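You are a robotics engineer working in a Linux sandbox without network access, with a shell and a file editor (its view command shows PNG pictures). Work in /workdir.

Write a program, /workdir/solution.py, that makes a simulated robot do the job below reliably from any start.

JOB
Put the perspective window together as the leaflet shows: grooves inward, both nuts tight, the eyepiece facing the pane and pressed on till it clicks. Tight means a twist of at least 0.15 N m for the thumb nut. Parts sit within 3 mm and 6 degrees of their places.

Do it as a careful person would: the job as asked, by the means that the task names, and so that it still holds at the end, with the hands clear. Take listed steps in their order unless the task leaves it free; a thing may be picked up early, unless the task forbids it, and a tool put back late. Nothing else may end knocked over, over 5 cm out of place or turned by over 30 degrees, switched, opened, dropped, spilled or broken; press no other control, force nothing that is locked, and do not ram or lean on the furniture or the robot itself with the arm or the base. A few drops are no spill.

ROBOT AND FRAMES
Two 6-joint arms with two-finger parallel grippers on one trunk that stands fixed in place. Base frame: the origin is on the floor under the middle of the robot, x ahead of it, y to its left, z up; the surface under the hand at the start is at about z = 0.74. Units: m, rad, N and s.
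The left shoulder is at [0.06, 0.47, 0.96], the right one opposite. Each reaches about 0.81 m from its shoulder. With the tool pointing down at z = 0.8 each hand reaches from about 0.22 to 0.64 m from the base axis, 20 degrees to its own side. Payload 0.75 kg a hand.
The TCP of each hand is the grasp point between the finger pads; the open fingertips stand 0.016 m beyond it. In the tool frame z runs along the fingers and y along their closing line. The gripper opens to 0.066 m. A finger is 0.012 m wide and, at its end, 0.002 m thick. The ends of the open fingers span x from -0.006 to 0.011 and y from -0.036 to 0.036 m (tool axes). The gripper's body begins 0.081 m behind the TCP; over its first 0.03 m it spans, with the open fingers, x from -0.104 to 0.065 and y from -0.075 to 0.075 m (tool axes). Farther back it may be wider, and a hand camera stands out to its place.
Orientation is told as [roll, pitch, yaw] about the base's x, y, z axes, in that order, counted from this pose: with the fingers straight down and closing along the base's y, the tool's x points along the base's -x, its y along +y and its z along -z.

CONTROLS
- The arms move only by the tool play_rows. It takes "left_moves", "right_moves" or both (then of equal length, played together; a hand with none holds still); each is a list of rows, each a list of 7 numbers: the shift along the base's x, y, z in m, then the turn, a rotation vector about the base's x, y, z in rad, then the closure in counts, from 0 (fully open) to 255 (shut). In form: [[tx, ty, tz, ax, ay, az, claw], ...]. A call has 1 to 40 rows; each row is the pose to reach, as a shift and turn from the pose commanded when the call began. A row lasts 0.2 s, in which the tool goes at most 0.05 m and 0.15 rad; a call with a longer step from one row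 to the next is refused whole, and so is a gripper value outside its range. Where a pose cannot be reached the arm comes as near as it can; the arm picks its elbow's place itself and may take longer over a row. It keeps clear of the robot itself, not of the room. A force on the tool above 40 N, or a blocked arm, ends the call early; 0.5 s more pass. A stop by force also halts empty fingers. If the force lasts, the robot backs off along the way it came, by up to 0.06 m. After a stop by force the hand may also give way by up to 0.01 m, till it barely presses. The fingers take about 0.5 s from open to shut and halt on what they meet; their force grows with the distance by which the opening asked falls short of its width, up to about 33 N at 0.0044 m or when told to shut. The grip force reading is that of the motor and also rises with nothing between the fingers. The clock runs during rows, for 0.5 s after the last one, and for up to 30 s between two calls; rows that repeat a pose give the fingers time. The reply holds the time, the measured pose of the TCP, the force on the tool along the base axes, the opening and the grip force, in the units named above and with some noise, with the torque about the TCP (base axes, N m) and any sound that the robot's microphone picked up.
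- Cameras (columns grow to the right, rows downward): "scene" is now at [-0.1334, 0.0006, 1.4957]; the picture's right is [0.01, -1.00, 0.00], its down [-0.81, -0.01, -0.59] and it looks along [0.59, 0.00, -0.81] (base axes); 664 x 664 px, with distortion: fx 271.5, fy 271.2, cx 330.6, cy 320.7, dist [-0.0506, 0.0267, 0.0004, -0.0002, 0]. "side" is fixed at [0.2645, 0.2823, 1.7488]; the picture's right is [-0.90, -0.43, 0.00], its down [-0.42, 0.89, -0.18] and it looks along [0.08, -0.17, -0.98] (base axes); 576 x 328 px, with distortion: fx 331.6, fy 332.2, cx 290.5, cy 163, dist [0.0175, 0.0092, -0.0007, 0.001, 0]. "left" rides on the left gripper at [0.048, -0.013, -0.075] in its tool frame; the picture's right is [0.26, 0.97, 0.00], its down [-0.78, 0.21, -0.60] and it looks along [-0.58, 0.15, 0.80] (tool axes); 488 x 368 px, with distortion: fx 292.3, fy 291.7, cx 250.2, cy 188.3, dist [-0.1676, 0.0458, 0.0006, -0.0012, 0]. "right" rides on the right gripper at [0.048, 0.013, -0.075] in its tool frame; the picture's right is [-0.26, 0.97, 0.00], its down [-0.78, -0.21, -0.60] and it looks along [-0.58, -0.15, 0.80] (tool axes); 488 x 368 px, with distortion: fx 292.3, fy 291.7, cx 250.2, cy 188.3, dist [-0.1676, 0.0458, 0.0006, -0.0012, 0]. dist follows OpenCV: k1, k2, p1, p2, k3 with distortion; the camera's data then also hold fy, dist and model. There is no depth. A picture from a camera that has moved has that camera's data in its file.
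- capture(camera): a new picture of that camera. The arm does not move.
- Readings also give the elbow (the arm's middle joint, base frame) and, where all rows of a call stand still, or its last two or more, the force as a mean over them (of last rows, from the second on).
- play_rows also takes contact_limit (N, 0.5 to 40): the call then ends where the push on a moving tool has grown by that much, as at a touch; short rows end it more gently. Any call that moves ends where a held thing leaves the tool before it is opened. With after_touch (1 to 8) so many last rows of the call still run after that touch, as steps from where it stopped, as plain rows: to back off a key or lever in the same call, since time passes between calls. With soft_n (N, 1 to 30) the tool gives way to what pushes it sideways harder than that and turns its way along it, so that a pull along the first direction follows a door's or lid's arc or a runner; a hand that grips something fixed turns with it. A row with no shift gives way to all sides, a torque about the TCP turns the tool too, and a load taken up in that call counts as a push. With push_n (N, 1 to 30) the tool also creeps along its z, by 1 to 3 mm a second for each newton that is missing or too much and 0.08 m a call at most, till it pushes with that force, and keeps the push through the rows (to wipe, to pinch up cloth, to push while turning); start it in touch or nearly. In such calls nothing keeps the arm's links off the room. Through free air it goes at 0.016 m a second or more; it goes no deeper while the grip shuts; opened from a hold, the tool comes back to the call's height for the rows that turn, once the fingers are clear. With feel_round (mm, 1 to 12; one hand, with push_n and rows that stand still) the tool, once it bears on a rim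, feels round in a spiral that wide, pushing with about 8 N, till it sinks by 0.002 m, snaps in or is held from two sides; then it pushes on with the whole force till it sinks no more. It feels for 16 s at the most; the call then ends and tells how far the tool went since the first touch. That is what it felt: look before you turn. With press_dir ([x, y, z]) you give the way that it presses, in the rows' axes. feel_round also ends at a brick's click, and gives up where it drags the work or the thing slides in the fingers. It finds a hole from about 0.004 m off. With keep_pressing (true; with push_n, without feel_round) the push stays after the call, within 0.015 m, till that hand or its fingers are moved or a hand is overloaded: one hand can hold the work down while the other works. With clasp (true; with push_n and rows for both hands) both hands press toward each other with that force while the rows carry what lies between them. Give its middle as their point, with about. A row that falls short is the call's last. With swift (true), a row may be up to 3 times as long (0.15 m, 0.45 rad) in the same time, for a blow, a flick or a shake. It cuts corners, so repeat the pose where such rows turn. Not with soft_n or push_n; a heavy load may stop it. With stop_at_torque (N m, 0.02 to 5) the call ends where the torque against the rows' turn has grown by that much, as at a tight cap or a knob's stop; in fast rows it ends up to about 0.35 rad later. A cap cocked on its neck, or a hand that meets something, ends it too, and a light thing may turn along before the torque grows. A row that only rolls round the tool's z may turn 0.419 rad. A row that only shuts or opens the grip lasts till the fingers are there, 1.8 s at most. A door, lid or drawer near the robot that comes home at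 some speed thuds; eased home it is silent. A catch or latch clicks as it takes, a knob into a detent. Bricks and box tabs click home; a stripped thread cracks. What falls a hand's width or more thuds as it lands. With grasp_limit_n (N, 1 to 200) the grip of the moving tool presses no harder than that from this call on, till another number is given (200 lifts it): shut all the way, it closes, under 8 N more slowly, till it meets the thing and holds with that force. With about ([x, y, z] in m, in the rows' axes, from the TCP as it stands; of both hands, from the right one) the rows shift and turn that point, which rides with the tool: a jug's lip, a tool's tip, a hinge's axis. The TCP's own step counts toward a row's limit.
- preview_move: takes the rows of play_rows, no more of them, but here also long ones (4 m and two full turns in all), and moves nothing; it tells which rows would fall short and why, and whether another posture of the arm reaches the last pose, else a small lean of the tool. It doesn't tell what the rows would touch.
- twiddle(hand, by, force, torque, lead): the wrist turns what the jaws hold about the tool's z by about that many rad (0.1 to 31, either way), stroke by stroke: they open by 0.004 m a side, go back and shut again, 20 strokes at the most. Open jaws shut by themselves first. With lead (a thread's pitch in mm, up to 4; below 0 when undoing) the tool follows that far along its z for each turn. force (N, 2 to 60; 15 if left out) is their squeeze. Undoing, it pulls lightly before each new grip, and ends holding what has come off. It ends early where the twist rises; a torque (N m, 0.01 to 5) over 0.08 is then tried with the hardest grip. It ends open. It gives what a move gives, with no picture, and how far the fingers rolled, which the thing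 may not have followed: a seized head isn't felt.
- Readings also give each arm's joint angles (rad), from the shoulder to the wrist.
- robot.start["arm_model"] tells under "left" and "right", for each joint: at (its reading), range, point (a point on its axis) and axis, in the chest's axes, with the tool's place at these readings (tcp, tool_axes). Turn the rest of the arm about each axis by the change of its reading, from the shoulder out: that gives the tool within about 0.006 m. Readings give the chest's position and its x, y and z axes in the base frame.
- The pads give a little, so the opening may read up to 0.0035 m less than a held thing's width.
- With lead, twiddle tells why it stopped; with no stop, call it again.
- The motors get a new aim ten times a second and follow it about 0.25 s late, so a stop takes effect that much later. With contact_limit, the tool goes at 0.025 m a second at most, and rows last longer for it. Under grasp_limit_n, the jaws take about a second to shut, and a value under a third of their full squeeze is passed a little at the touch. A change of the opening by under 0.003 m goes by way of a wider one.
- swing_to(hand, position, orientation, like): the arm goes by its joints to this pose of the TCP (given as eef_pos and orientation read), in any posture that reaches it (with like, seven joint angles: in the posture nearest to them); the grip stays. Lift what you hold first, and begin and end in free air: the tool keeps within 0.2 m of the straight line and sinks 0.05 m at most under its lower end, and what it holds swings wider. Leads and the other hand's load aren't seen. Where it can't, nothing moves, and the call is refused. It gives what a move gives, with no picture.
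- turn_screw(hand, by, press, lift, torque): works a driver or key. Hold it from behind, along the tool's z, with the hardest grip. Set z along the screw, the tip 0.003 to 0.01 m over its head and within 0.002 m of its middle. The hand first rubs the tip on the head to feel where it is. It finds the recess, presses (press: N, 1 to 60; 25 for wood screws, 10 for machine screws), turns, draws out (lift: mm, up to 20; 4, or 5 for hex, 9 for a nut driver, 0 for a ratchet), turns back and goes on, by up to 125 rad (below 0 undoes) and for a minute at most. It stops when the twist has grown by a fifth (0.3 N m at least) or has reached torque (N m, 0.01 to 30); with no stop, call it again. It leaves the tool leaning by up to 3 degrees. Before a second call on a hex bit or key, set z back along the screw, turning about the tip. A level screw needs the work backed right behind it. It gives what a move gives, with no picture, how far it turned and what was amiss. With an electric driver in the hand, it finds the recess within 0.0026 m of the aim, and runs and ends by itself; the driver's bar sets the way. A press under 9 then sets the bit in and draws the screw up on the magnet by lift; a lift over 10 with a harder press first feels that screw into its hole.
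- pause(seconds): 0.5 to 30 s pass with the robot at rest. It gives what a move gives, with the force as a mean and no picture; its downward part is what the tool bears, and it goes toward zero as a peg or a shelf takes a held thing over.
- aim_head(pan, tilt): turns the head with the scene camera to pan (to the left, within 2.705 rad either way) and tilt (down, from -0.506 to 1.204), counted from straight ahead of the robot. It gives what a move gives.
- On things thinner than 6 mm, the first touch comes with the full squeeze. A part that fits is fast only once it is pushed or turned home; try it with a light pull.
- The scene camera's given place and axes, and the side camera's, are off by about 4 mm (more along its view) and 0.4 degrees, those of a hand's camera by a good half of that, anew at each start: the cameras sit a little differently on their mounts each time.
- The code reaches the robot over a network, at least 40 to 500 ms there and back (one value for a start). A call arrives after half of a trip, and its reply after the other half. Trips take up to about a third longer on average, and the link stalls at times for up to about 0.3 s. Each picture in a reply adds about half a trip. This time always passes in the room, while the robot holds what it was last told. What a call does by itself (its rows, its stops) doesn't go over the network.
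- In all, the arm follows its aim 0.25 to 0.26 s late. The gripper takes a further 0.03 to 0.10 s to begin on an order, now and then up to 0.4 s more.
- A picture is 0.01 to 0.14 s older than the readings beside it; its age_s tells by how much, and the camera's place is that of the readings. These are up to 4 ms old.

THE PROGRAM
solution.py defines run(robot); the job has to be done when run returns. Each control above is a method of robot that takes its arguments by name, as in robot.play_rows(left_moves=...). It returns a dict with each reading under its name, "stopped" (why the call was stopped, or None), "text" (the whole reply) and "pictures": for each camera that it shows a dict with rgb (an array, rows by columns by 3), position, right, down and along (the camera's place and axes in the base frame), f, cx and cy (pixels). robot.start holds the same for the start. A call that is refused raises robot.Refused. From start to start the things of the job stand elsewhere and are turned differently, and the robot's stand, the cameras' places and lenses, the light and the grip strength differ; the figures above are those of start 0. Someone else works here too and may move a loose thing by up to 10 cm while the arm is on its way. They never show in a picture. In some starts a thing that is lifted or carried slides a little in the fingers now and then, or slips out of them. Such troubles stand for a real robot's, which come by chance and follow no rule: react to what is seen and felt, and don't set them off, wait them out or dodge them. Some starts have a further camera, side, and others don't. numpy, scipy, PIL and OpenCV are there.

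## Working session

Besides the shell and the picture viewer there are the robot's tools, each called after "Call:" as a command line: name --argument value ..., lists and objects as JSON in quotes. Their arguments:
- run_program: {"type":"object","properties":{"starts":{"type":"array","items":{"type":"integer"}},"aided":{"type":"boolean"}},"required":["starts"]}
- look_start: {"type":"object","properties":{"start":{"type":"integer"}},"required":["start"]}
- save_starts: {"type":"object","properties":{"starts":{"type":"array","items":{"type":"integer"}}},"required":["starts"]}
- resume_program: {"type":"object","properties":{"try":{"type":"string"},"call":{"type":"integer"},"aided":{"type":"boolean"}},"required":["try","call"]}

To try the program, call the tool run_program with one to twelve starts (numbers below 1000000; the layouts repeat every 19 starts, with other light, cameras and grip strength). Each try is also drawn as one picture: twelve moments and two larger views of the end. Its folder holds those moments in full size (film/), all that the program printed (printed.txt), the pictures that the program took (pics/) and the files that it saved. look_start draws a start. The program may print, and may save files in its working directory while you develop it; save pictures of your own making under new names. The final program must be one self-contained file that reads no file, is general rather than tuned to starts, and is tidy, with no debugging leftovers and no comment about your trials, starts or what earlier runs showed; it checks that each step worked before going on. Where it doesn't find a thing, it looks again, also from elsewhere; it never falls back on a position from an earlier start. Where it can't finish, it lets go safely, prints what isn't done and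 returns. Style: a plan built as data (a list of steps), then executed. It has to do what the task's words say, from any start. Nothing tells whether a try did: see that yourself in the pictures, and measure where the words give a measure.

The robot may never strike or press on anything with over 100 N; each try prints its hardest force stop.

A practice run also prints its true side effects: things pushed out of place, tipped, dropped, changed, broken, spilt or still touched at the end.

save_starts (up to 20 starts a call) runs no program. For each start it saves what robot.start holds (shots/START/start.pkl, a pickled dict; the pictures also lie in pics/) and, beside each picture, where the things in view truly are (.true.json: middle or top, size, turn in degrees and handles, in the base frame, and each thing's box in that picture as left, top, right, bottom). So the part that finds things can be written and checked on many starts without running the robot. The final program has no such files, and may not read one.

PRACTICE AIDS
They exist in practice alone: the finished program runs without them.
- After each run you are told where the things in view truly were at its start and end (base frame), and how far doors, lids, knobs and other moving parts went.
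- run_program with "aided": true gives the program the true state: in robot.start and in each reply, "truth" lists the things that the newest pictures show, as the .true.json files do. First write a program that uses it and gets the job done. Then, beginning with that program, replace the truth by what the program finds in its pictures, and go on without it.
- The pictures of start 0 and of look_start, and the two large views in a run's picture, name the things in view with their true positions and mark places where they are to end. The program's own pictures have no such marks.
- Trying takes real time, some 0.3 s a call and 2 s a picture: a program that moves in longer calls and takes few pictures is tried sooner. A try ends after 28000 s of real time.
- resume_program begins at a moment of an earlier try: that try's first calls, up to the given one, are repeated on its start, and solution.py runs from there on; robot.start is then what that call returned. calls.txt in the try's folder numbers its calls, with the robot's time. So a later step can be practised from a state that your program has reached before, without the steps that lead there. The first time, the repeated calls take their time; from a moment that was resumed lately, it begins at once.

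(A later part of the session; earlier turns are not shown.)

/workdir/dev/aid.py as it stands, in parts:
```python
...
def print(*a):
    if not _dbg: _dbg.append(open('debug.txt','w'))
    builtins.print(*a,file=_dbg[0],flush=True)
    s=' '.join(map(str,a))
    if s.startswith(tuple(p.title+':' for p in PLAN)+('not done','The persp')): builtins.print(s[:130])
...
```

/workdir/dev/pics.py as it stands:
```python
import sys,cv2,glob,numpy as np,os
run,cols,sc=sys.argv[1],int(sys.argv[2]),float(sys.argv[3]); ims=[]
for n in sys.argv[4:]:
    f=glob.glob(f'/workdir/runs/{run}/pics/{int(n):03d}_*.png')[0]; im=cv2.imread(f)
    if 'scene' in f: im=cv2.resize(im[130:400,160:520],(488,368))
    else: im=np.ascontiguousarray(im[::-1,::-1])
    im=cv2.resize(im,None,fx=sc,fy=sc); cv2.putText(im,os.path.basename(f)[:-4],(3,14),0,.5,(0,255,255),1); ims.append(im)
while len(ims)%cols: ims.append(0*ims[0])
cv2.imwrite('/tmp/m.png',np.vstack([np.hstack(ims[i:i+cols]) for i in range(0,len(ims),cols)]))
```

View /tmp/m.png

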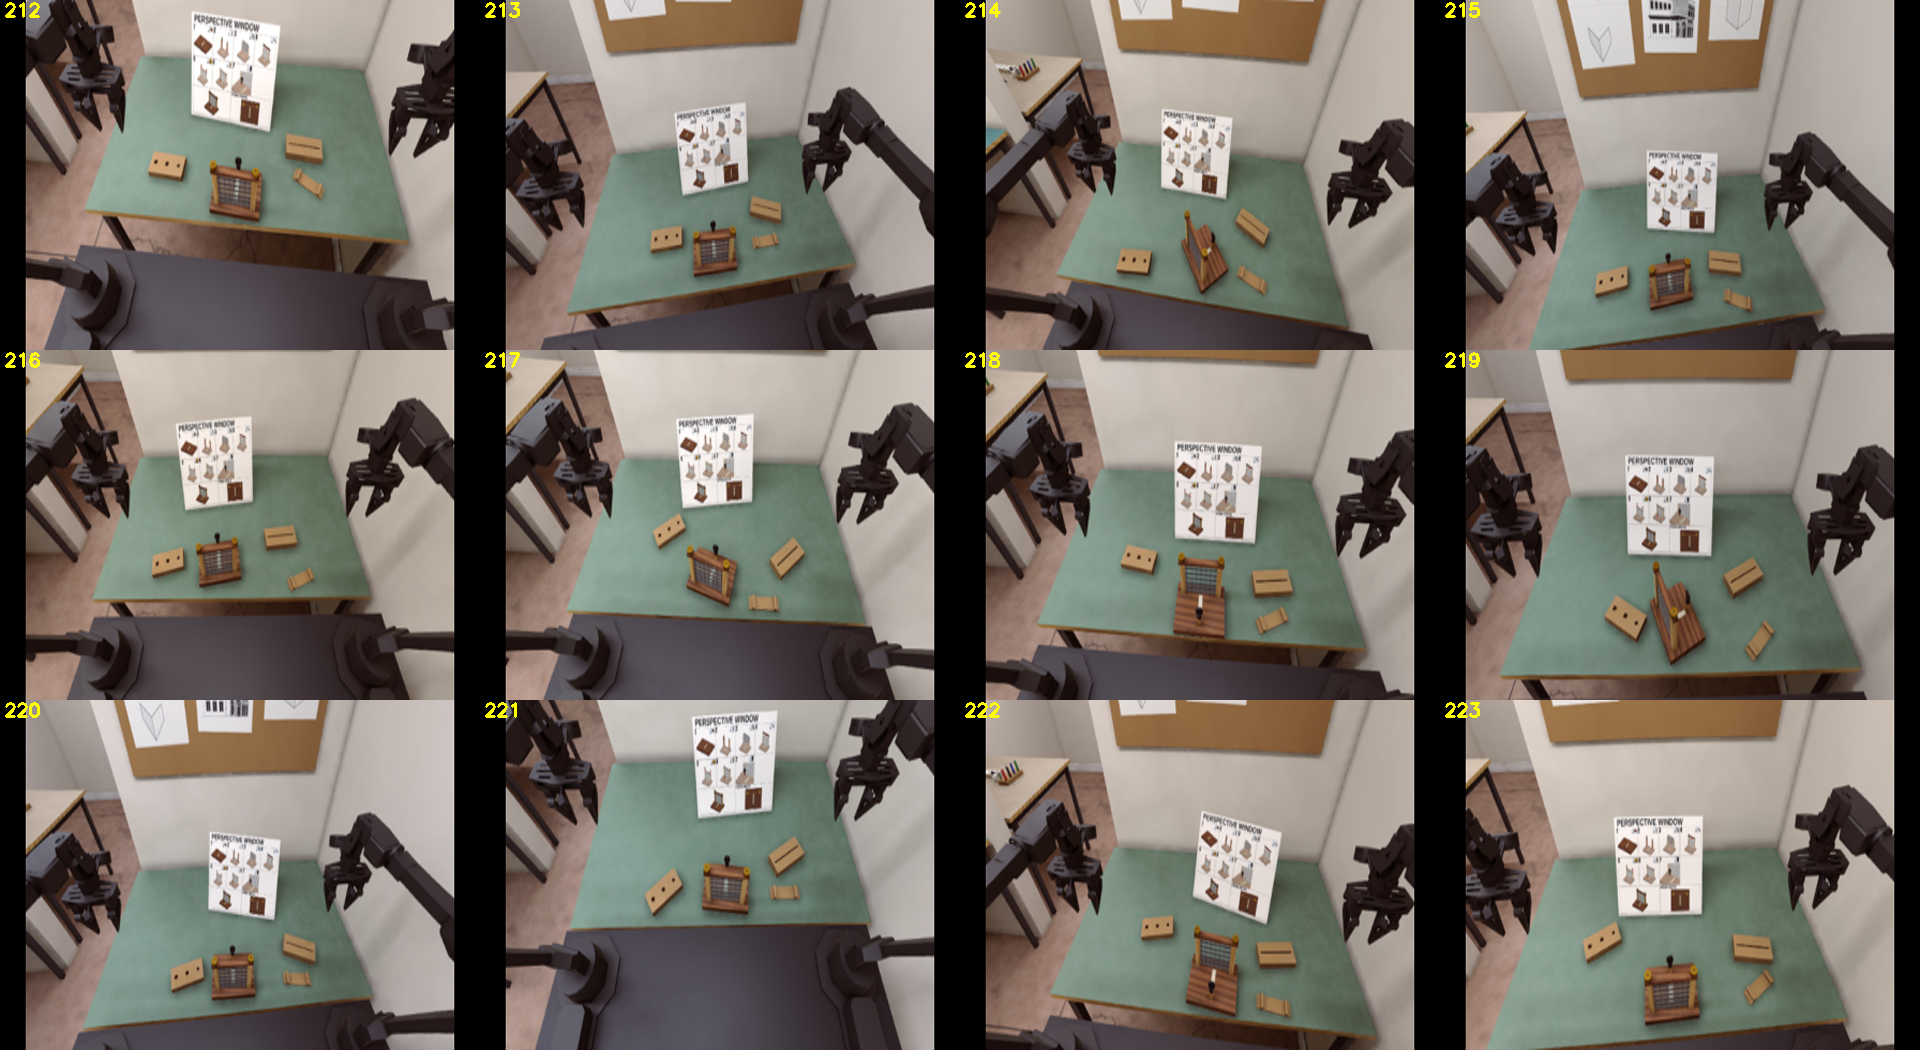

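Call:
run_program --starts '[224,225,226,227,228,229,230,231,232,233,234,235]'

```text
start 224: the program ran to its end; ended at 1238 s after 511 calls; force stops 0; side effects: none; picture: runs/051_start224/film.png
truly, at the start (base frame, m): window base middle [0.485, -0.069, 0.751], turned 36.0 degrees; grooved upright middle [0.417, 0.356, 0.825], turned 171.0 degrees; grooved upright middle [0.409, 0.301, 0.825], turned 171.0 degrees; grid pane middle [0.471, -0.338, 0.805], turned -56.0 degrees; top rail middle [0.344, -0.302, 0.759], turned -89.0 degrees; sight post middle [0.293, 0.262, 0.769], turned -50.0 degrees; thumb nut middle [0.511, 0.464, 0.747], turned 104.0 degrees; thumb nut middle [0.326, 0.114, 0.747], turned -117.0 degrees; eyepiece middle [0.292, -0.116, 0.76], turned 173.0 degrees; rail rest middle [0.344, -0.302, 0.747], turned -89.0 degrees; upright holder middle [0.409, 0.301, 0.751], turned -99.0 degrees; pane holder middle [0.471, -0.338, 0.753], turned -56.0 degrees
truly, at the end (base frame, m): window base middle [0.397, 0.007, 0.751], turned 44.0 degrees; grooved upright middle [0.308, -0.011, 0.825], turned 41.0 degrees; grooved upright middle [0.419, 0.094, 0.825], turned -139.0 degrees; grid pane middle [0.364, 0.041, 0.821], turned 44.0 degrees; top rail middle [0.363, 0.042, 0.887], turned 44.0 degrees; sight post middle [0.432, -0.031, 0.777], turned -137.0 degrees; thumb nut middle [0.306, -0.013, 0.899], turned 51.0 degrees; thumb nut middle [0.421, 0.096, 0.899], turned -121.0 degrees; eyepiece middle [0.432, -0.031, 0.816], turned 44.0 degrees; rail rest middle [0.344, -0.302, 0.747], turned -89.0 degrees; upright holder middle [0.407, 0.302, 0.751], turned -98.0 degrees; pane holder middle [0.47, -0.339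, 0.753], turned -56.0 degrees
tighten the first nut: the base is not recognised from above
The perspective window is put together.

start 225: the program ran to its end; ended at 1304 s after 559 calls; force stops 0; side effects: none; picture: runs/051_start225/film.png
truly, at the start (base frame, m): window base middle [0.466, 0.118, 0.751], turned -97.0 degrees; grooved upright middle [0.388, 0.39, 0.825], turned -154.0 degrees; grooved upright middle [0.413, 0.341, 0.825], turned -154.0 degrees; grid pane middle [0.47, -0.225, 0.805], turned -93.0 degrees; top rail middle [0.338, -0.262, 0.759], turned -103.0 degrees; sight post middle [0.294, 0.014, 0.769], turned 97.0 degrees; thumb nut middle [0.225, -0.078, 0.747], turned 64.0 degrees; thumb nut middle [0.256, 0.108, 0.747], turned -130.0 degrees; eyepiece middle [0.338, 0.002, 0.76], turned -149.0 degrees; rail rest middle [0.338, -0.262, 0.747], turned -103.0 degrees; upright holder middle [0.413, 0.341, 0.751], turned -64.0 degrees; pane holder middle [0.47, -0.225, 0.753], turned -93.0 degrees; leaflet middle [0.745, 0.02, 0.873], turned -103.0 degrees
truly, at the end (base frame, m): window base middle [0.385, 0.028, 0.751], turned -103.0 degrees; grooved upright middle [0.414, -0.057, 0.825], turned 74.0 degrees; grooved upright middle [0.448, 0.091, 0.825], turned -105.0 degrees; grid pane middle [0.432, 0.018, 0.821], turned 77.0 degrees; top rail middle [0.432, 0.018, 0.887], turned 77.0 degrees; sight post middle [0.334, 0.04, 0.777], turned -13.0 degrees; thumb nut middle [0.414, -0.06, 0.899], turned -21.0 degrees; thumb nut middle [0.449, 0.094, 0.899], turned -100.0 degrees; eyepiece middle [0.334, 0.04, 0.816], turned -103.0 degrees; upright holder middle [0.412, 0.341, 0.751], turned -63.0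 degrees; rail rest middle [0.338, -0.262, 0.747], turned -103.0 degrees; pane holder middle [0.469, -0.225, 0.753], turned -93.0 degrees
take the hands away: no free way for the left arm
The perspective window is put together.

start 226: the program ran to its end; ended at 1375 s after 572 calls; force stops 0; side effects: none; picture: runs/051_start226/film.png
truly, at the start (base frame, m): window base middle [0.492, -0.102, 0.751], turned -78.0 degrees; grooved upright middle [0.526, 0.249, 0.825], turned 164.0 degrees; grooved upright middle [0.511, 0.196, 0.825], turned 164.0 degrees; grid pane middle [0.503, -0.494, 0.805], turned -90.0 degrees; top rail middle [0.318, -0.421, 0.759], turned -55.0 degrees; sight post middle [0.391, 0.29, 0.769], turned 178.0 degrees; thumb nut middle [0.411, 0.168, 0.747], turned -117.0 degrees; thumb nut middle [0.361, -0.13, 0.747], turned 8.0 degrees; eyepiece middle [0.356, -0.008, 0.76], turned 161.0 degrees; upright holder middle [0.511, 0.196, 0.751], turned -106.0 degrees; rail rest middle [0.318, -0.421, 0.747], turned -55.0 degrees; pane holder middle [0.503, -0.494, 0.753], turned -90.0 degrees
truly, at the end (base frame, m): window base middle [0.317, 0.003, 0.751], turned -96.0 degrees; grooved upright middle [0.357, -0.077, 0.826], turned 82.0 degrees; grooved upright middle [0.372, 0.074, 0.826], turned -97.0 degrees; grid pane middle [0.364, -0.002, 0.821], turned 85.0 degrees; top rail middle [0.364, -0.001, 0.887], turned -95.0 degrees; sight post middle [0.265, 0.008, 0.777], turned 84.0 degrees; thumb nut middle [0.372, 0.077, 0.899], turned 175.0 degrees; thumb nut middle [0.357, -0.08, 0.899], turned 39.0 degrees; eyepiece middle [0.265, 0.008, 0.816], turned 85.0 degrees; rail rest middle [0.318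, -0.421, 0.747], turned -55.0 degrees; pane holder middle [0.501, -0.494, 0.753], turned -90.0 degrees; upright holder middle [0.509, 0.197, 0.751], turned -105.0 degrees
The perspective window is put together.

start 227: the program ran to its end; ended at 1290 s after 507 calls; force stops 0; side effects: none; picture: runs/051_start227/film.png
truly, at the start (base frame, m): window base middle [0.523, -0.036, 0.751], turned 79.0 degrees; grooved upright middle [0.452, 0.348, 0.825], turned 167.0 degrees; grooved upright middle [0.44, 0.294, 0.825], turned 167.0 degrees; grid pane middle [0.492, -0.369, 0.805], turned -102.0 degrees; top rail middle [0.369, -0.387, 0.759], turned -96.0 degrees; sight post middle [0.288, 0.319, 0.769], turned -42.0 degrees; thumb nut middle [0.351, 0.195, 0.747], turned 149.0 degrees; thumb nut middle [0.283, 0.05, 0.747], turned -22.0 degrees; eyepiece middle [0.367, -0.058, 0.76], turned 69.0 degrees; upright holder middle [0.44, 0.294, 0.751], turned -103.0 degrees; rail rest middle [0.369, -0.387, 0.747], turned -96.0 degrees; pane holder middle [0.492, -0.369, 0.753], turned -102.0 degrees
truly, at the end (base frame, m): window base middle [0.375, -0.047, 0.751], turned 56.0 degrees; grooved upright middle [0.293, -0.083, 0.825], turned 53.0 degrees; grooved upright middle [0.378, 0.043, 0.825], turned -127.0 degrees; grid pane middle [0.336, -0.021, 0.821], turned -124.0 degrees; top rail middle [0.335, -0.02, 0.887], turned -124.0 degrees; sight post middle [0.418, -0.076, 0.777], turned -124.0 degrees; thumb nut middle [0.38, 0.045, 0.899], turned 173.0 degrees; thumb nut middle [0.291, -0.085, 0.899], turned -114.0 degrees; eyepiece middle [0.418, -0.076, 0.816], turned 56.0 degrees; rail rest middle [0.369, -0.387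, 0.747], turned -96.0 degrees; upright holder middle [0.439, 0.294, 0.751], turned -102.0 degrees; pane holder middle [0.491, -0.369, 0.753], turned -102.0 degrees
set the base within reach: the base is not where it was
The perspective window is put together.

start 228: the program ran to its end; ended at 1448 s after 666 calls; force stops 0; side effects: none; picture: runs/051_start228/film.png
truly, at the start (base frame, m): window base middle [0.512, 0.025, 0.751], turned 81.0 degrees; grooved upright middle [0.352, 0.388, 0.825], turned -166.0 degrees; grooved upright middle [0.365, 0.334, 0.825], turned -166.0 degrees; grid pane middle [0.422, -0.218, 0.805], turned -86.0 degrees; top rail middle [0.308, -0.163, 0.759], turned -106.0 degrees; sight post middle [0.377, 0.026, 0.769], turned 35.0 degrees; thumb nut middle [0.3, 0.059, 0.747], turned -164.0 degrees; thumb nut middle [0.539, 0.322, 0.747], turned -161.0 degrees; eyepiece middle [0.508, -0.125, 0.76], turned 60.0 degrees; rail rest middle [0.308, -0.163, 0.747], turned -106.0 degrees; pane holder middle [0.422, -0.218, 0.753], turned -86.0 degrees; upright holder middle [0.365, 0.334, 0.751], turned -76.0 degrees
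truly, at the end (base frame, m): window base middle [0.351, 0.111, 0.751], turned 96.0 degrees; grooved upright middle [0.311, 0.03, 0.825], turned 94.0 degrees; grooved upright middle [0.295, 0.182, 0.825], turned -87.0 degrees; grid pane middle [0.303, 0.105, 0.821], turned 96.0 degrees; top rail middle [0.302, 0.106, 0.887], turned 96.0 degrees; sight post middle [0.402, 0.116, 0.777], turned 97.0 degrees; thumb nut middle [0.295, 0.185, 0.899], turned 179.0 degrees; thumb nut middle [0.311, 0.027, 0.899], turned 101.0 degrees; eyepiece middle [0.402, 0.116, 0.816], turned 97.0 degrees; upright holder middle [0.364, 0.335, 0.751], turned -76.0 degrees; pane holder middle [0.421, -0.218, 0.753], turned -86.0 degrees; rail rest middle [0.308, -0.163, 0.747], turned -106.0 degrees
slide the pane down the grooves: the pane does not go home
The perspective window is put together.

start 229: the program ran to its end; ended at 1178 s after 500 calls; force stops 0; side effects: none; picture: runs/051_start229/film.png
truly, at the start (base frame, m): window base middle [0.484, -0.031, 0.751], turned 68.0 degrees; grooved upright middle [0.513, 0.292, 0.825], turned 174.0 degrees; grooved upright middle [0.507, 0.238, 0.825], turned 174.0 degrees; grid pane middle [0.429, -0.33, 0.805], turned -101.0 degrees; top rail middle [0.29, -0.38, 0.759], turned -74.0 degrees; sight post middle [0.542, 0.358, 0.769], turned 42.0 degrees; thumb nut middle [0.281, -0.034, 0.747], turned 148.0 degrees; thumb nut middle [0.33, 0.323, 0.747], turned 114.0 degrees; eyepiece middle [0.324, 0.14, 0.76], turned -144.0 degrees; pane holder middle [0.429, -0.33, 0.753], turned -101.0 degrees; rail rest middle [0.29, -0.38, 0.747], turned -74.0 degrees; upright holder middle [0.507, 0.238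, 0.751], turned -96.0 degrees
truly, at the end (base frame, m): window base middle [0.333, -0.011, 0.751], turned 92.0 degrees; grooved upright middle [0.283, 0.063, 0.825], turned -91.0 degrees; grooved upright middle [0.288, -0.089, 0.825], turned 89.0 degrees; grid pane middle [0.286, -0.013, 0.821], turned -88.0 degrees; top rail middle [0.285, -0.014, 0.887], turned -88.0 degrees; sight post middle [0.385, -0.01, 0.777], turned 1.0 degrees; thumb nut middle [0.288, -0.092, 0.899], turned 140.0 degrees; thumb nut middle [0.283, 0.066, 0.899], turned 27.0 degrees; eyepiece middle [0.385, -0.01, 0.816], turned 91.0 degrees; rail rest middle [0.29, -0.38, 0.747], turned -74.0 degrees; pane holder middle [0.429, -0.33, 0.753], turned -101.0 degrees; upright holder middle [0.507, 0.238, 0.751], turned -96.0 degrees
The perspective window is put together.

start 230: the program ran to its end; ended at 1552 s after 671 calls; force stops 0; side effects: none; picture: runs/051_start230/film.png
truly, at the start (base frame, m): window base middle [0.525, -0.036, 0.751], turned -21.0 degrees; grooved upright middle [0.59, 0.43, 0.825], turned 160.0 degrees; grooved upright middle [0.571, 0.378, 0.825], turned 160.0 degrees; grid pane middle [0.529, -0.282, 0.805], turned -107.0 degrees; top rail middle [0.406, -0.32, 0.759], turned -88.0 degrees; sight post middle [0.519, 0.215, 0.769], turned -138.0 degrees; thumb nut middle [0.434, 0.442, 0.747], turned 61.0 degrees; thumb nut middle [0.607, 0.117, 0.747], turned -176.0 degrees; eyepiece middle [0.348, -0.145, 0.76], turned -109.0 degrees; upright holder middle [0.571, 0.378, 0.751], turned -110.0 degrees; rail rest middle [0.406, -0.32, 0.747], turned -88.0 degrees
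truly, at the end (base frame, m): window base middle [0.452, 0.077, 0.751], turned 94.0 degrees; grooved upright middle [0.399, 0.15, 0.825], turned -89.0 degrees; grooved upright middle [0.409, -0.002, 0.825], turned 92.0 degrees; grid pane middle [0.404, 0.073, 0.821], turned -86.0 degrees; top rail middle [0.403, 0.074, 0.887], turned -86.0 degrees; sight post middle [0.503, 0.081, 0.777], turned -86.0 degrees; thumb nut middle [0.399, 0.153, 0.899], turned -47.0 degrees; thumb nut middle [0.409, -0.005, 0.899], turned -114.0 degrees; eyepiece middle [0.503, 0.081, 0.816], turned -86.0 degrees; rail rest middle [0.406, -0.32, 0.747], turned -88.0 degrees; pane holder middle [0.528, -0.282, 0.753], turned -107.0 degrees; upright holder middle [0.569, 0.379, 0.751], turned -110.0 degrees
set the base within reach: the left hand is held up
set the base within reach: the hands were stopped at the base
press the eyepiece on: no free way for the left arm
The perspective window is put together.

start 231: the program ran to its end; ended at 1392 s after 570 calls; force stops 0; side effects: none; picture: runs/051_start231/film.png
truly, at the start (base frame, m): window base middle [0.444, 0.099, 0.751], turned -83.0 degrees; grooved upright middle [0.505, 0.446, 0.825], turned 176.0 degrees; grooved upright middle [0.501, 0.391, 0.825], turned 176.0 degrees; grid pane middle [0.614, -0.251, 0.805], turned -94.0 degrees; top rail middle [0.487, -0.264, 0.759], turned -119.0 degrees; sight post middle [0.655, 0.352, 0.769], turned 84.0 degrees; thumb nut middle [0.529, 0.506, 0.747], turned 53.0 degrees; thumb nut middle [0.591, 0.153, 0.747], turned -68.0 degrees; eyepiece middle [0.436, -0.131, 0.76], turned -25.0 degrees; upright holder middle [0.501, 0.391, 0.751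], turned -94.0 degrees; rail rest middle [0.487, -0.264, 0.747], turned -119.0 degrees; leaflet middle [0.81, 0.106, 0.873], turned -98.0 degrees
truly, at the end (base frame, m): window base middle [0.428, 0.06, 0.751], turned 88.0 degrees; grooved upright middle [0.377, -0.014, 0.825], turned 86.0 degrees; grooved upright middle [0.383, 0.138, 0.825], turned -94.0 degrees; grid pane middle [0.38, 0.061, 0.821], turned -92.0 degrees; top rail middle [0.379, 0.061, 0.887], turned -91.0 degrees; sight post middle [0.48, 0.058, 0.777], turned 88.0 degrees; thumb nut middle [0.383, 0.141, 0.899], turned -64.0 degrees; thumb nut middle [0.377, -0.017, 0.899], turned -119.0 degrees; eyepiece middle [0.48, 0.058, 0.816], turned -92.0 degrees; upright holder middle [0.5, 0.391, 0.751], turned -93.0 degrees; rail rest middle [0.487, -0.264, 0.747], turned -119.0 degrees
set the base within reach: the hands cannot get at the base to move it
The perspective window is put together.

start 232: the program ran to its end; ended at 1270 s after 512 calls; force stops 0; side effects: none; picture: runs/051_start232/film.png
truly, at the start (base frame, m): window base middle [0.521, -0.043, 0.751], turned 123.0 degrees; grooved upright middle [0.482, 0.251, 0.825], turned -179.0 degrees; grooved upright middle [0.483, 0.196, 0.825], turned -179.0 degrees; grid pane middle [0.553, -0.362, 0.805], turned -110.0 degrees; top rail middle [0.42, -0.324, 0.759], turned -89.0 degrees; sight post middle [0.362, 0.016, 0.769], turned 120.0 degrees; thumb nut middle [0.403, 0.32, 0.747], turned 72.0 degrees; thumb nut middle [0.345, 0.069, 0.747], turned 84.0 degrees; eyepiece middle [0.314, -0.136, 0.76], turned -67.0 degrees; upright holder middle [0.483, 0.196, 0.751], turned -89.0 degrees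; rail rest middle [0.42, -0.324, 0.747], turned -89.0 degrees; pane holder middle [0.553, -0.362, 0.753], turned -110.0 degrees
truly, at the end (base frame, m): window base middle [0.394, -0.044, 0.751], turned 95.0 degrees; grooved upright middle [0.34, 0.027, 0.826], turned -88.0 degrees; grooved upright middle [0.353, -0.124, 0.826], turned 93.0 degrees; grid pane middle [0.347, -0.049, 0.821], turned -85.0 degrees; top rail middle [0.346, -0.049, 0.887], turned -85.0 degrees; sight post middle [0.446, -0.04, 0.777], turned 94.0 degrees; thumb nut middle [0.34, 0.03, 0.899], turned -3.0 degrees; thumb nut middle [0.353, -0.127, 0.899], turned -168.0 degrees; eyepiece middle [0.446, -0.04, 0.816], turned 95.0 degrees; rail rest middle [0.42, -0.324, 0.747], turned -89.0 degrees; pane holder middle [0.552, -0.362, 0.753], turned -110.0 degrees; upright holder middle [0.483, 0.196, 0.751], turned -89.0 degrees
The perspective window is put together.

start 233: the program ran to its end; ended at 1411 s after 564 calls; force stops 1, the hardest at 40 N; side effects: none; picture: runs/051_start233/film.png
truly, at the start (base frame, m): window base middle [0.459, 0.129, 0.751], turned -16.0 degrees; grooved upright middle [0.317, 0.446, 0.825], turned -177.0 degrees; grooved upright middle [0.32, 0.392, 0.825], turned -177.0 degrees; grid pane middle [0.538, -0.213, 0.805], turned -121.0 degrees; top rail middle [0.33, -0.199, 0.759], turned -111.0 degrees; sight post middle [0.505, 0.444, 0.769], turned -124.0 degrees; thumb nut middle [0.498, 0.54, 0.747], turned -36.0 degrees; thumb nut middle [0.29, 0.142, 0.747], turned 176.0 degrees; eyepiece middle [0.422, -0.111, 0.76], turned 82.0 degrees; rail rest middle [0.33, -0.199, 0.747], turned -111.0 degrees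; upright holder middle [0.32, 0.392, 0.751], turned -87.0 degrees; pane holder middle [0.538, -0.213, 0.753], turned -121.0 degrees
truly, at the end (base frame, m): window base middle [0.381, 0.043, 0.751], turned 37.0 degrees; grooved upright middle [0.291, 0.035, 0.825], turned 35.0 degrees; grooved upright middle [0.413, 0.127, 0.825], turned -146.0 degrees; grid pane middle [0.352, 0.081, 0.821], turned -143.0 degrees; top rail middle [0.352, 0.081, 0.887], turned 37.0 degrees; sight post middle [0.412, 0.001, 0.777], turned -143.0 degrees; thumb nut middle [0.289, 0.033, 0.899], turned 151.0 degrees; thumb nut middle [0.415, 0.128, 0.899], turned 149.0 degrees; eyepiece middle [0.412, 0.001, 0.816], turned 37.0 degrees; upright holder middle [0.32, 0.392, 0.751], turned -86.0 degrees; rail rest middle [0.33, -0.199, 0.747], turned -111.0 degrees; pane holder middle [0.537, -0.214, 0.753], turned -121.0 degrees
set the base within reach: the hands were stopped at the base
The perspective window is put together.

start 234: the program ran to its end; ended at 1253 s after 563 calls; force stops 0; side effects: none; picture: runs/051_start234/film.png
truly, at the start (base frame, m): window base middle [0.4, -0.013, 0.751], turned 96.0 degrees; grooved upright middle [0.426, 0.348, 0.825], turned -173.0 degrees; grooved upright middle [0.432, 0.293, 0.825], turned -173.0 degrees; grid pane middle [0.447, -0.311, 0.805], turned -101.0 degrees; top rail middle [0.304, -0.343, 0.759], turned -113.0 degrees; sight post middle [0.627, 0.153, 0.769], turned -174.0 degrees; thumb nut middle [0.495, 0.161, 0.747], turned 35.0 degrees; thumb nut middle [0.27, 0.072, 0.747], turned 73.0 degrees; eyepiece middle [0.549, -0.05, 0.76], turned 53.0 degrees; upright holder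 middle [0.432, 0.293, 0.751], turned -83.0 degrees; pane holder middle [0.447, -0.311, 0.753], turned -101.0 degrees; rail rest middle [0.304, -0.343, 0.747], turned -113.0 degrees; leaflet middle [0.732, -0.103, 0.873], turned -99.0 degrees
truly, at the end (base frame, m): window base middle [0.398, -0.01, 0.751], turned 95.0 degrees; grooved upright middle [0.343, 0.061, 0.825], turned -88.0 degrees; grooved upright middle [0.357, -0.09, 0.825], turned 92.0 degrees; grid pane middle [0.35, -0.015, 0.821], turned -85.0 degrees; top rail middle [0.349, -0.014, 0.887], turned -85.0 degrees; sight post middle [0.449, -0.006, 0.777], turned 95.0 degrees; thumb nut middle [0.357, -0.093, 0.899], turned -46.0 degrees; thumb nut middle [0.343, 0.064, 0.899], turned -7.0 degrees; eyepiece middle [0.449, -0.006, 0.816], turned 96.0 degrees; rail rest middle [0.304, -0.343, 0.747], turned -113.0 degrees; upright holder middle [0.431, 0.293, 0.751], turned -83.0 degrees; pane holder middle [0.447, -0.311, 0.753], turned -101.0 degrees
start the second nut: the fingers did not close on the nut 1
start the second nut: the nut 1 is not where it was
The perspective window is put together.

start 235: the program ran to its end; ended at 1739 s after 719 calls; force stops 0; side effects: none; picture: runs/051_start235/film.png
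truly, at the start (base frame, m): window base middle [0.447, 0.043, 0.751], turned 48.0 degrees; grooved upright middle [0.401, 0.422, 0.825], turned -169.0 degrees; grooved upright middle [0.412, 0.368, 0.825], turned -169.0 degrees; grid pane middle [0.511, -0.237, 0.805], turned -85.0 degrees; top rail middle [0.343, -0.322, 0.759], turned -72.0 degrees; sight post middle [0.292, 0.041, 0.769], turned 129.0 degrees; thumb nut middle [0.501, 0.227, 0.747], turned -86.0 degrees; thumb nut middle [0.546, 0.304, 0.747], turned -70.0 degrees; eyepiece middle [0.615, 0.102, 0.76], turned 125.0 degrees; upright holder middle [0.412, 0.368, 0.751], turned -79.0 degrees; pane holder middle [0.511, -0.237, 0.753], turned -85.0 degrees; rail rest middle [0.343, -0.322, 0.747], turned -72.0 degrees; leaflet middle [0.783, 0.124, 0.873], turned -84.0 degrees
truly, at the end (base frame, m): window base middle [0.309, -0.061, 0.751], turned 40.0 degrees; grooved upright middle [0.216, -0.073, 0.822], turned 38.0 degrees; grooved upright middle [0.332, 0.026, 0.826], turned -142.0 degrees; grid pane middle [0.274, -0.023, 0.82], turned -139.0 degrees; top rail middle [0.27, -0.022, 0.885], turned -140.0 degrees; sight post middle [0.292, 0.041, 0.769], turned 129.0 degrees; thumb nut middle [0.331, 0.029, 0.899], turned 175.0 degrees; thumb nut middle [0.21, -0.074, 0.895], turned -175.0 degrees; eyepiece middle [0.615, 0.102, 0.76], turned 125.0 degrees; upright holder middle [0.41, 0.368, 0.751], turned -79.0 degrees; rail rest middle [0.343, -0.322, 0.747], turned -72.0 degrees; pane holder middle [0.51, -0.237, 0.753], turned -84.0 degrees
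slide the pane down the grooves: the right hand is held up
tighten the first nut: the base is not recognised from above
tighten the second nut: the base is not where it was
stand the post in the base: there is no way to move the post
stand the post in the base: there is no way to move the post
stand the post in the base: there is no way to move the post
stand the post in the base: there is no way to move the post
stand the post in the base: there is no way to move the post
stand the post in the base: there is no way to move the post
stand the post in the base: there is no way to move the post
Not done: stand the post in the base; press the eyepiece on; take the hands away.
```

```bash
cd /workdir && cmp solution.py bak/solution_050.py && echo same; ls runs/051_start235/pics | grep png | sort -n | sed 's/.png//; s/_right/R/; s/_left/L/; s/_scene/S/' | tr '\n' ' ' | cut -c600-; ls runs/051_start235/film
```

```text
same
492L 495L 504L 508L 510L 518L 521L 523R 529L 530R 536R 538L 539R 608L 609R 629R 634S 636L 638L 641R 643R 645L 646R 659L 660R 672R 676L 682S 684L 686L 689R 691R 694L 698S 700L 702L 705R 707R 710L 714S 716L 718L 721R 723R 726L 730S 732L 734L 737R 739R 742L 746S 748L 750L 753R 755R 758L 762S 764L 766L 769R 771R 774L 
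00_0s.png
01_67s.png
02_135s.png
03_213s.png
04_334s.png
05_497s.png
06_800s.png
07_991s.png
08_1164s.png
09_1386s.png
10_1569s.png
11_1739s.png
```

View /workdir/runs/051_start235/film.png

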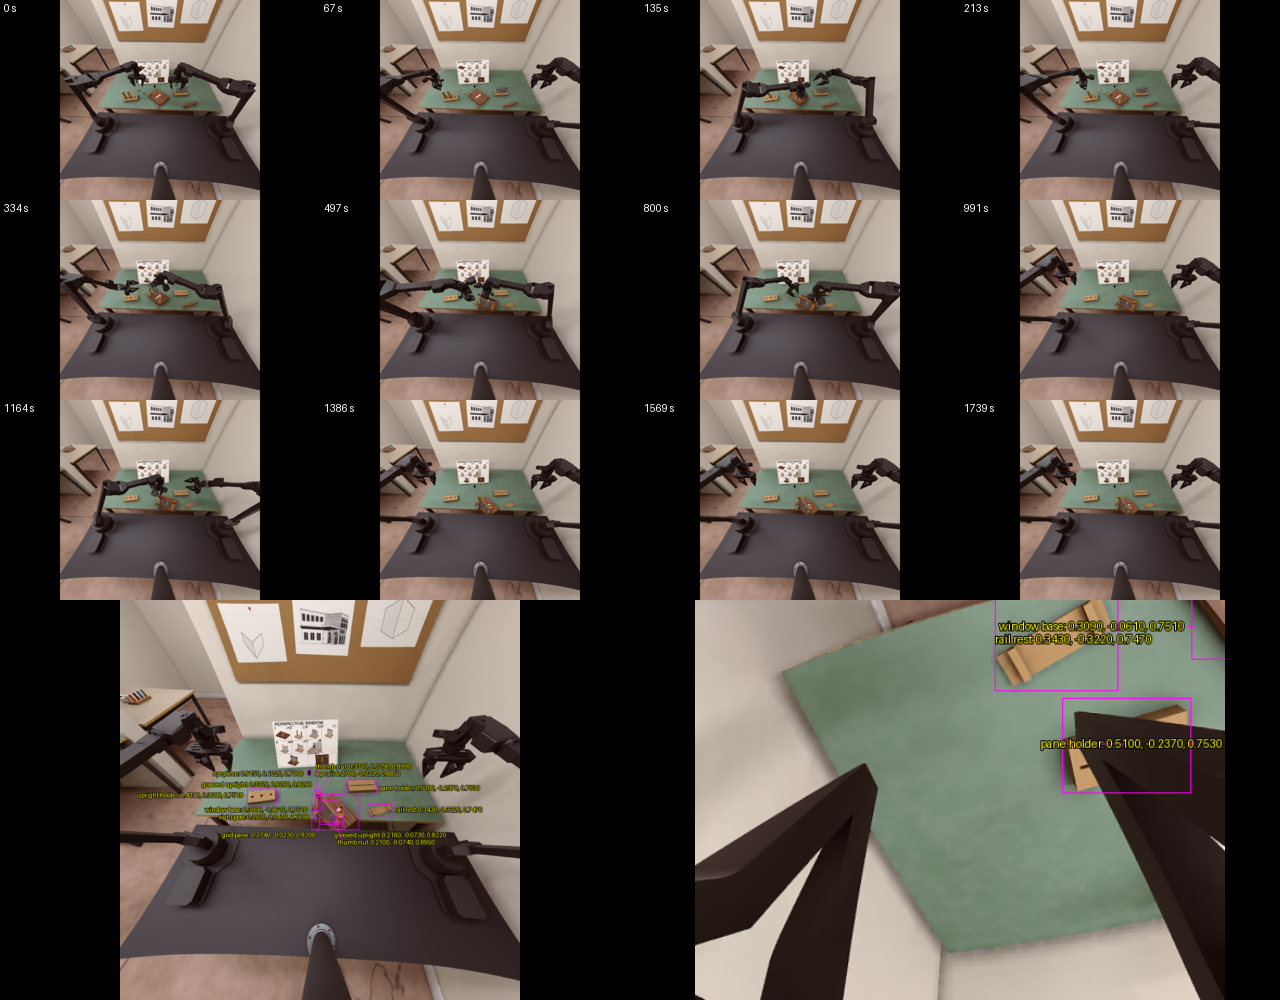

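```bash
cd /workdir && ls runs/051_start235/pics | grep png | sort -n | sed 's/.png//; s/_right/R/; s/_left/L/; s/_scene/S/' | tr '\n' ' ' | cut -c1-620; echo; sed -i 's/im\[130:400,160:520\]/im[200:440,170:490]/' dev/pics.py; python dev/pics.py 051_start235 4 0.8 $(ls runs/051_start235/pics | grep scene.png | sort -n | cut -c1-3 | head -8 | sed 's/^0*//; s/^$/6/') 608 609 629 645 646 659 660 672
```

```text
000L 000R 000S 000_side 006S 007L 011L 015R 018R 022L 025L 033L 036L 039R 046L 047R 058L 068L 069R 072L 074R 084L 085R 093R 097R 100L 103L 110L 112L 114R 120L 121R 128L 129R 136R 140R 142R 149R 151R 154L 163R 164L 173S 175L 177L 181R 183L 191R 192L 196R 197L 204R 205L 207R 208L 210R 211L 218L 221R 223R 229R 231R 233L 241R 242L 246R 247L 255R 256L 258R 263R 264L 271R 272L 284R 285L 288R 293R 294L 302R 303L 306R 310R 311L 314R 315L 317R 325R 326L 328R 329L 335L 338L 341L 346L 348L 350R 358L 359R 366L 367R 371L 372R 378R 381R 382L 384L 452R 453L 456L 466S 468L 470L 472R 474R 476R 477L 479L 491R 492L 495L 504L 508L 5
```

View /tmp/m.png

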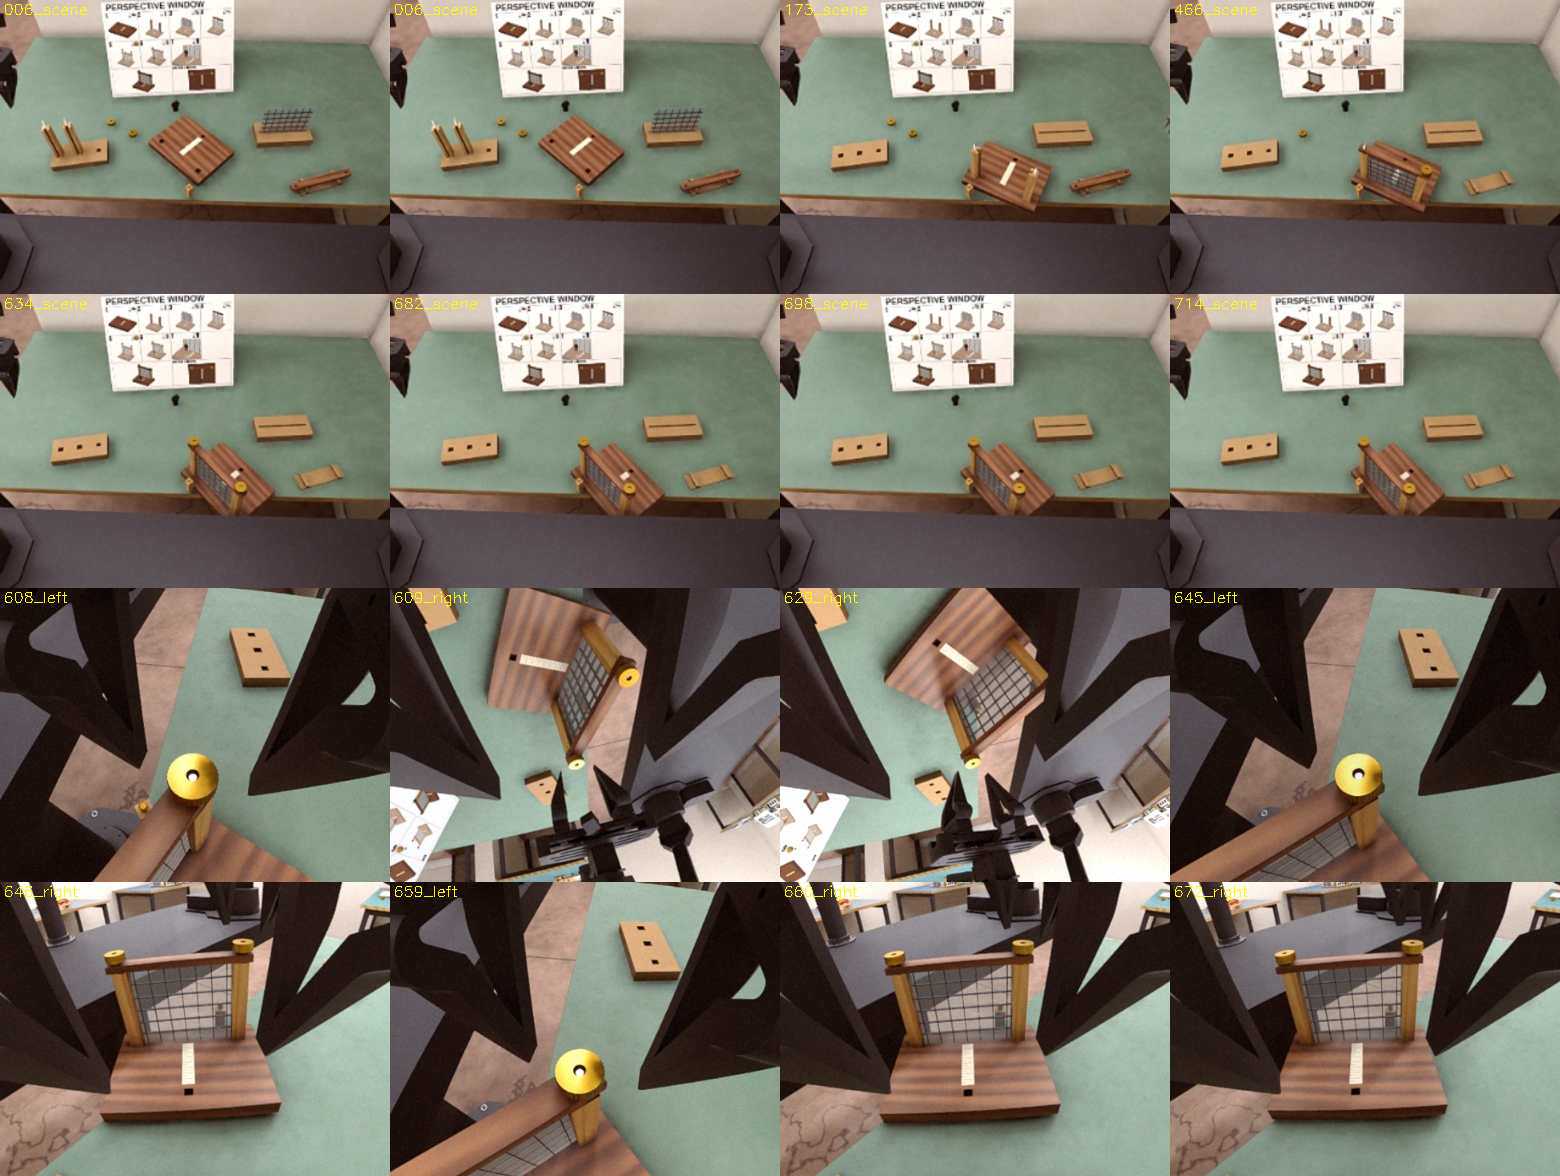

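```bash
cd /workdir && python dev/pics.py 051_start235 3 1.0 140 142 149 151 154 163 164 175 181; awk '$2>300 && $2<420' runs/051_start235/calls.txt | tr '\n' ';'
```

```text
119 302.6 s play_rows;120 302.8 s capture;121 310.4 s play_rows;122 310.7 s capture;123 316.8 s play_rows;124 317.1 s capture;125 319.8 s play_rows;126 322.3 s play_rows;127 323.3 s swing_to;128 325.9 s play_rows;129 328.4 s play_rows;130 331.0 s play_rows;131 333.5 s play_rows;132 333.8 s capture;133 334.5 s capture;134 338.8 s play_rows;135 339.8 s swing_to;136 340.8 s swing_to;137 341.8 s swing_to;138 346.4 s play_rows;139 351.0 s play_rows;140 357.8 s play_rows;141 358.1 s capture;142 365.4 s play_rows;143 365.7 s capture;144 368.2 s play_rows;145 368.5 s capture;146 373.3 s play_rows;147 378.1 s play_rows;148 378.4 s capture;149 386.4 s play_rows;150 386.7 s capture;151 389.7 s play_rows;152 392.3 s play_rows;153 394.9 s play_rows;154 397.4 s play_rows;155 400.0 s play_rows;156 402.5 s play_rows;157 402.8 s capture;158 403.4 s capture;159 407.1 s play_rows;160 409.7 s play_rows;161 412.2 s play_rows;162 412.5 s capture;163 413.1 s capture;164 416.2 s play_rows;165 418.1 s play_rows;166 419.8 s play_rows;
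```

View /tmp/m.png

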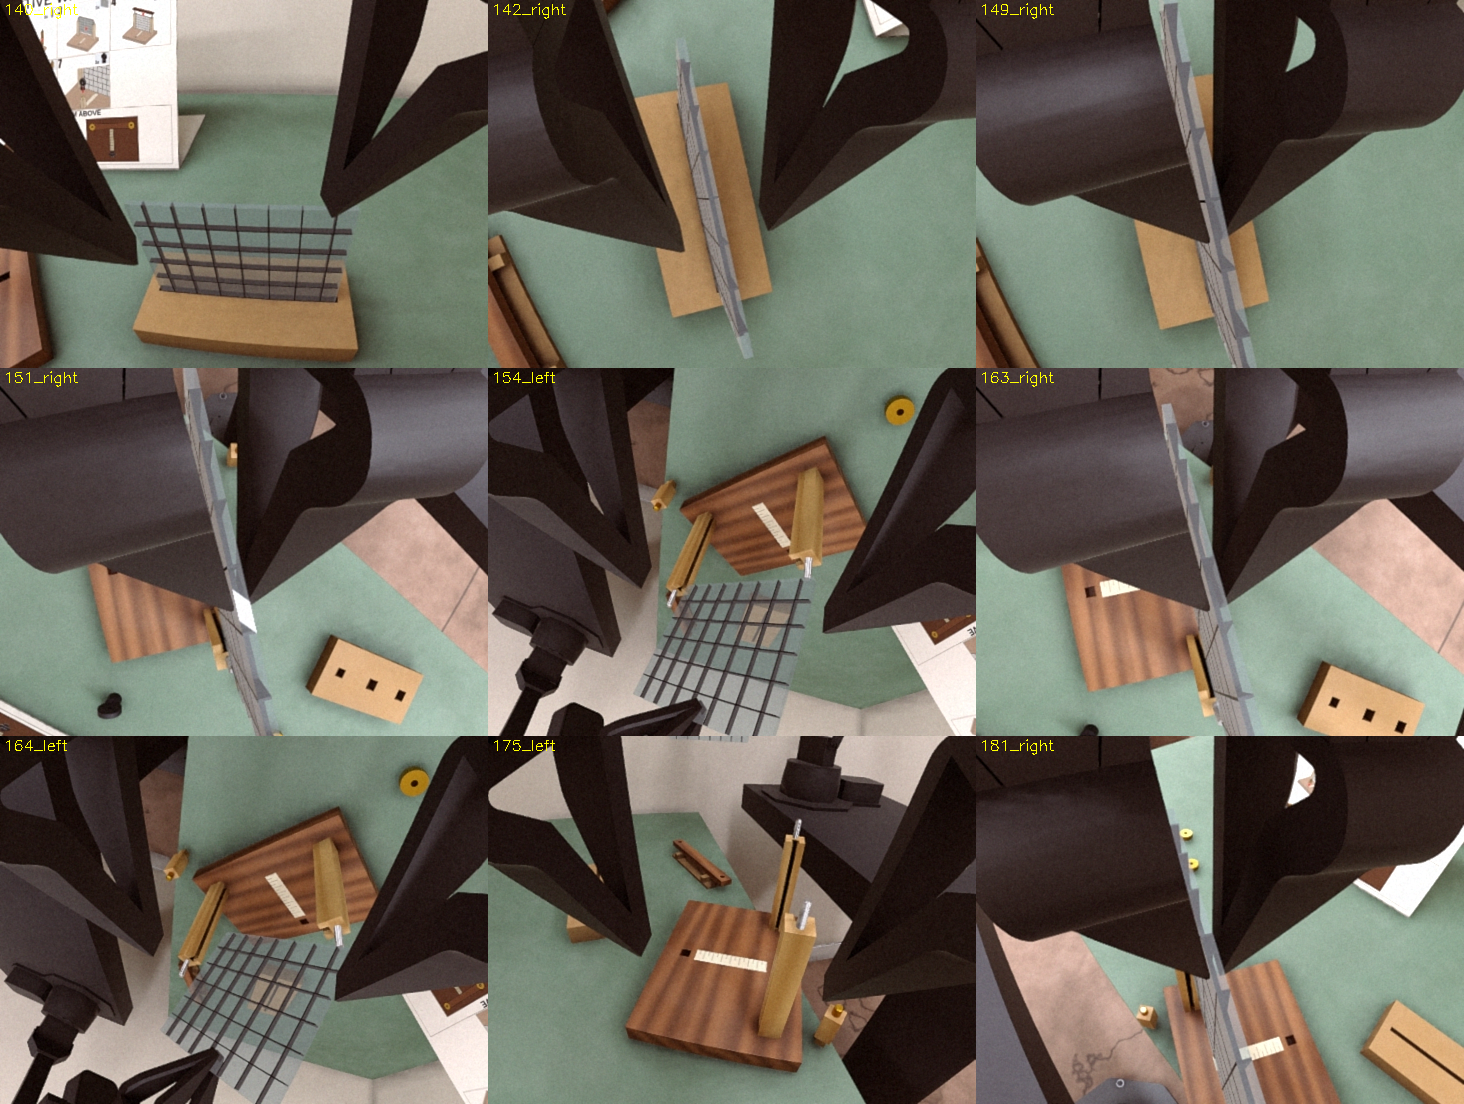

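```bash
cd /workdir && cat > dev/probe.py <<'E'
def run(robot):
    s=robot.start
    print({k:v for k,v in s.items() if k.endswith(('eef_pos','orientation','_width'))})
    for t in robot.capture(camera='left')['truth']+robot.capture(camera='scene')['truth']:
        if t['name'] in('window base','grid pane','grooved upright'): print(t['name'],t['centre'],t['yaw'],t['tilt'],t['foot_top_z'])
E
cp dev/probe.py solution.py
```

```text
(no output)
```

Call:
resume_program --try "051_start235" --call 124 --aided true

```text
start 235: the program ran to its end; ended at 318 s after 2 calls; force stops 0; side effects: pw pane is still touched; picture: runs/052_start235/film.png
truly, at the start (base frame, m): window base middle [0.447, 0.043, 0.751], turned 48.0 degrees; grooved upright middle [0.401, 0.422, 0.825], turned -169.0 degrees; grooved upright middle [0.412, 0.368, 0.825], turned -169.0 degrees; grid pane middle [0.511, -0.237, 0.805], turned -85.0 degrees; top rail middle [0.343, -0.322, 0.759], turned -72.0 degrees; sight post middle [0.292, 0.041, 0.769], turned 129.0 degrees; thumb nut middle [0.501, 0.227, 0.747], turned -86.0 degrees; thumb nut middle [0.546, 0.304, 0.747], turned -70.0 degrees; eyepiece middle [0.615, 0.102, 0.76], turned 125.0 degrees; upright holder middle [0.412, 0.368, 0.751], turned -79.0 degrees; pane holder middle [0.511, -0.237, 0.753], turned -85.0 degrees; rail rest middle [0.343, -0.322, 0.747], turned -72.0 degrees; leaflet middle [0.783, 0.124, 0.873], turned -84.0 degrees
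truly, at the end (base frame, m): window base middle [0.439, 0.044, 0.751], turned 49.0 degrees; grooved upright middle [0.354, 0.018, 0.825], turned 49.0 degrees; grooved upright middle [0.453, 0.133, 0.826], turned -131.0 degrees; grid pane middle [0.407, 0.082, 0.952], turned 49.0 degrees; top rail middle [0.343, -0.322, 0.759], turned -72.0 degrees; sight post middle [0.292, 0.041, 0.769], turned 129.0 degrees; thumb nut middle [0.501, 0.227, 0.747], turned -86.0 degrees; thumb nut middle [0.546, 0.304, 0.747], turned -70.0 degrees; eyepiece middle [0.615, 0.102, 0.76], turned 125.0 degrees; upright holder middle [0.41, 0.368, 0.751], turned -79.0 degrees; pane holder middle [0.51, -0.237, 0.753], turned -84.0 degrees; leaflet middle [0.783, 0.124, 0.873], turned -84.0 degrees
{'left_eef_pos': [0.3837, 0.2311, 0.9725], 'left_orientation': [0.281, 1.431, 2.068], 'left_width': 0.066, 'right_eef_pos': [0.3991, 0.0746, 1.0115], 'right_orientation': [0.028, 0.67, -2.224], 'right_width': 0.003}
window base [0.439, 0.044, 0.751] 49.0 0 [0.74, 0.762]
grooved upright [0.354, 0.018, 0.825] 49.0 0 [0.748, 0.903]
grooved upright [0.453, 0.133, 0.826] -131.0 0 [0.748, 0.903]
grid pane [0.407, 0.082, 0.952] 49.0 9 [0.882, 1.022]
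window base [0.439, 0.044, 0.751] 49.0 0 [0.74, 0.762]
grooved upright [0.354, 0.018, 0.825] 49.0 0 [0.748, 0.903]
grooved upright [0.453, 0.133, 0.826] -131.0 0 [0.748, 0.903]
grid pane [0.407, 0.082, 0.952] 49.0 9 [0.882, 1.022]
```

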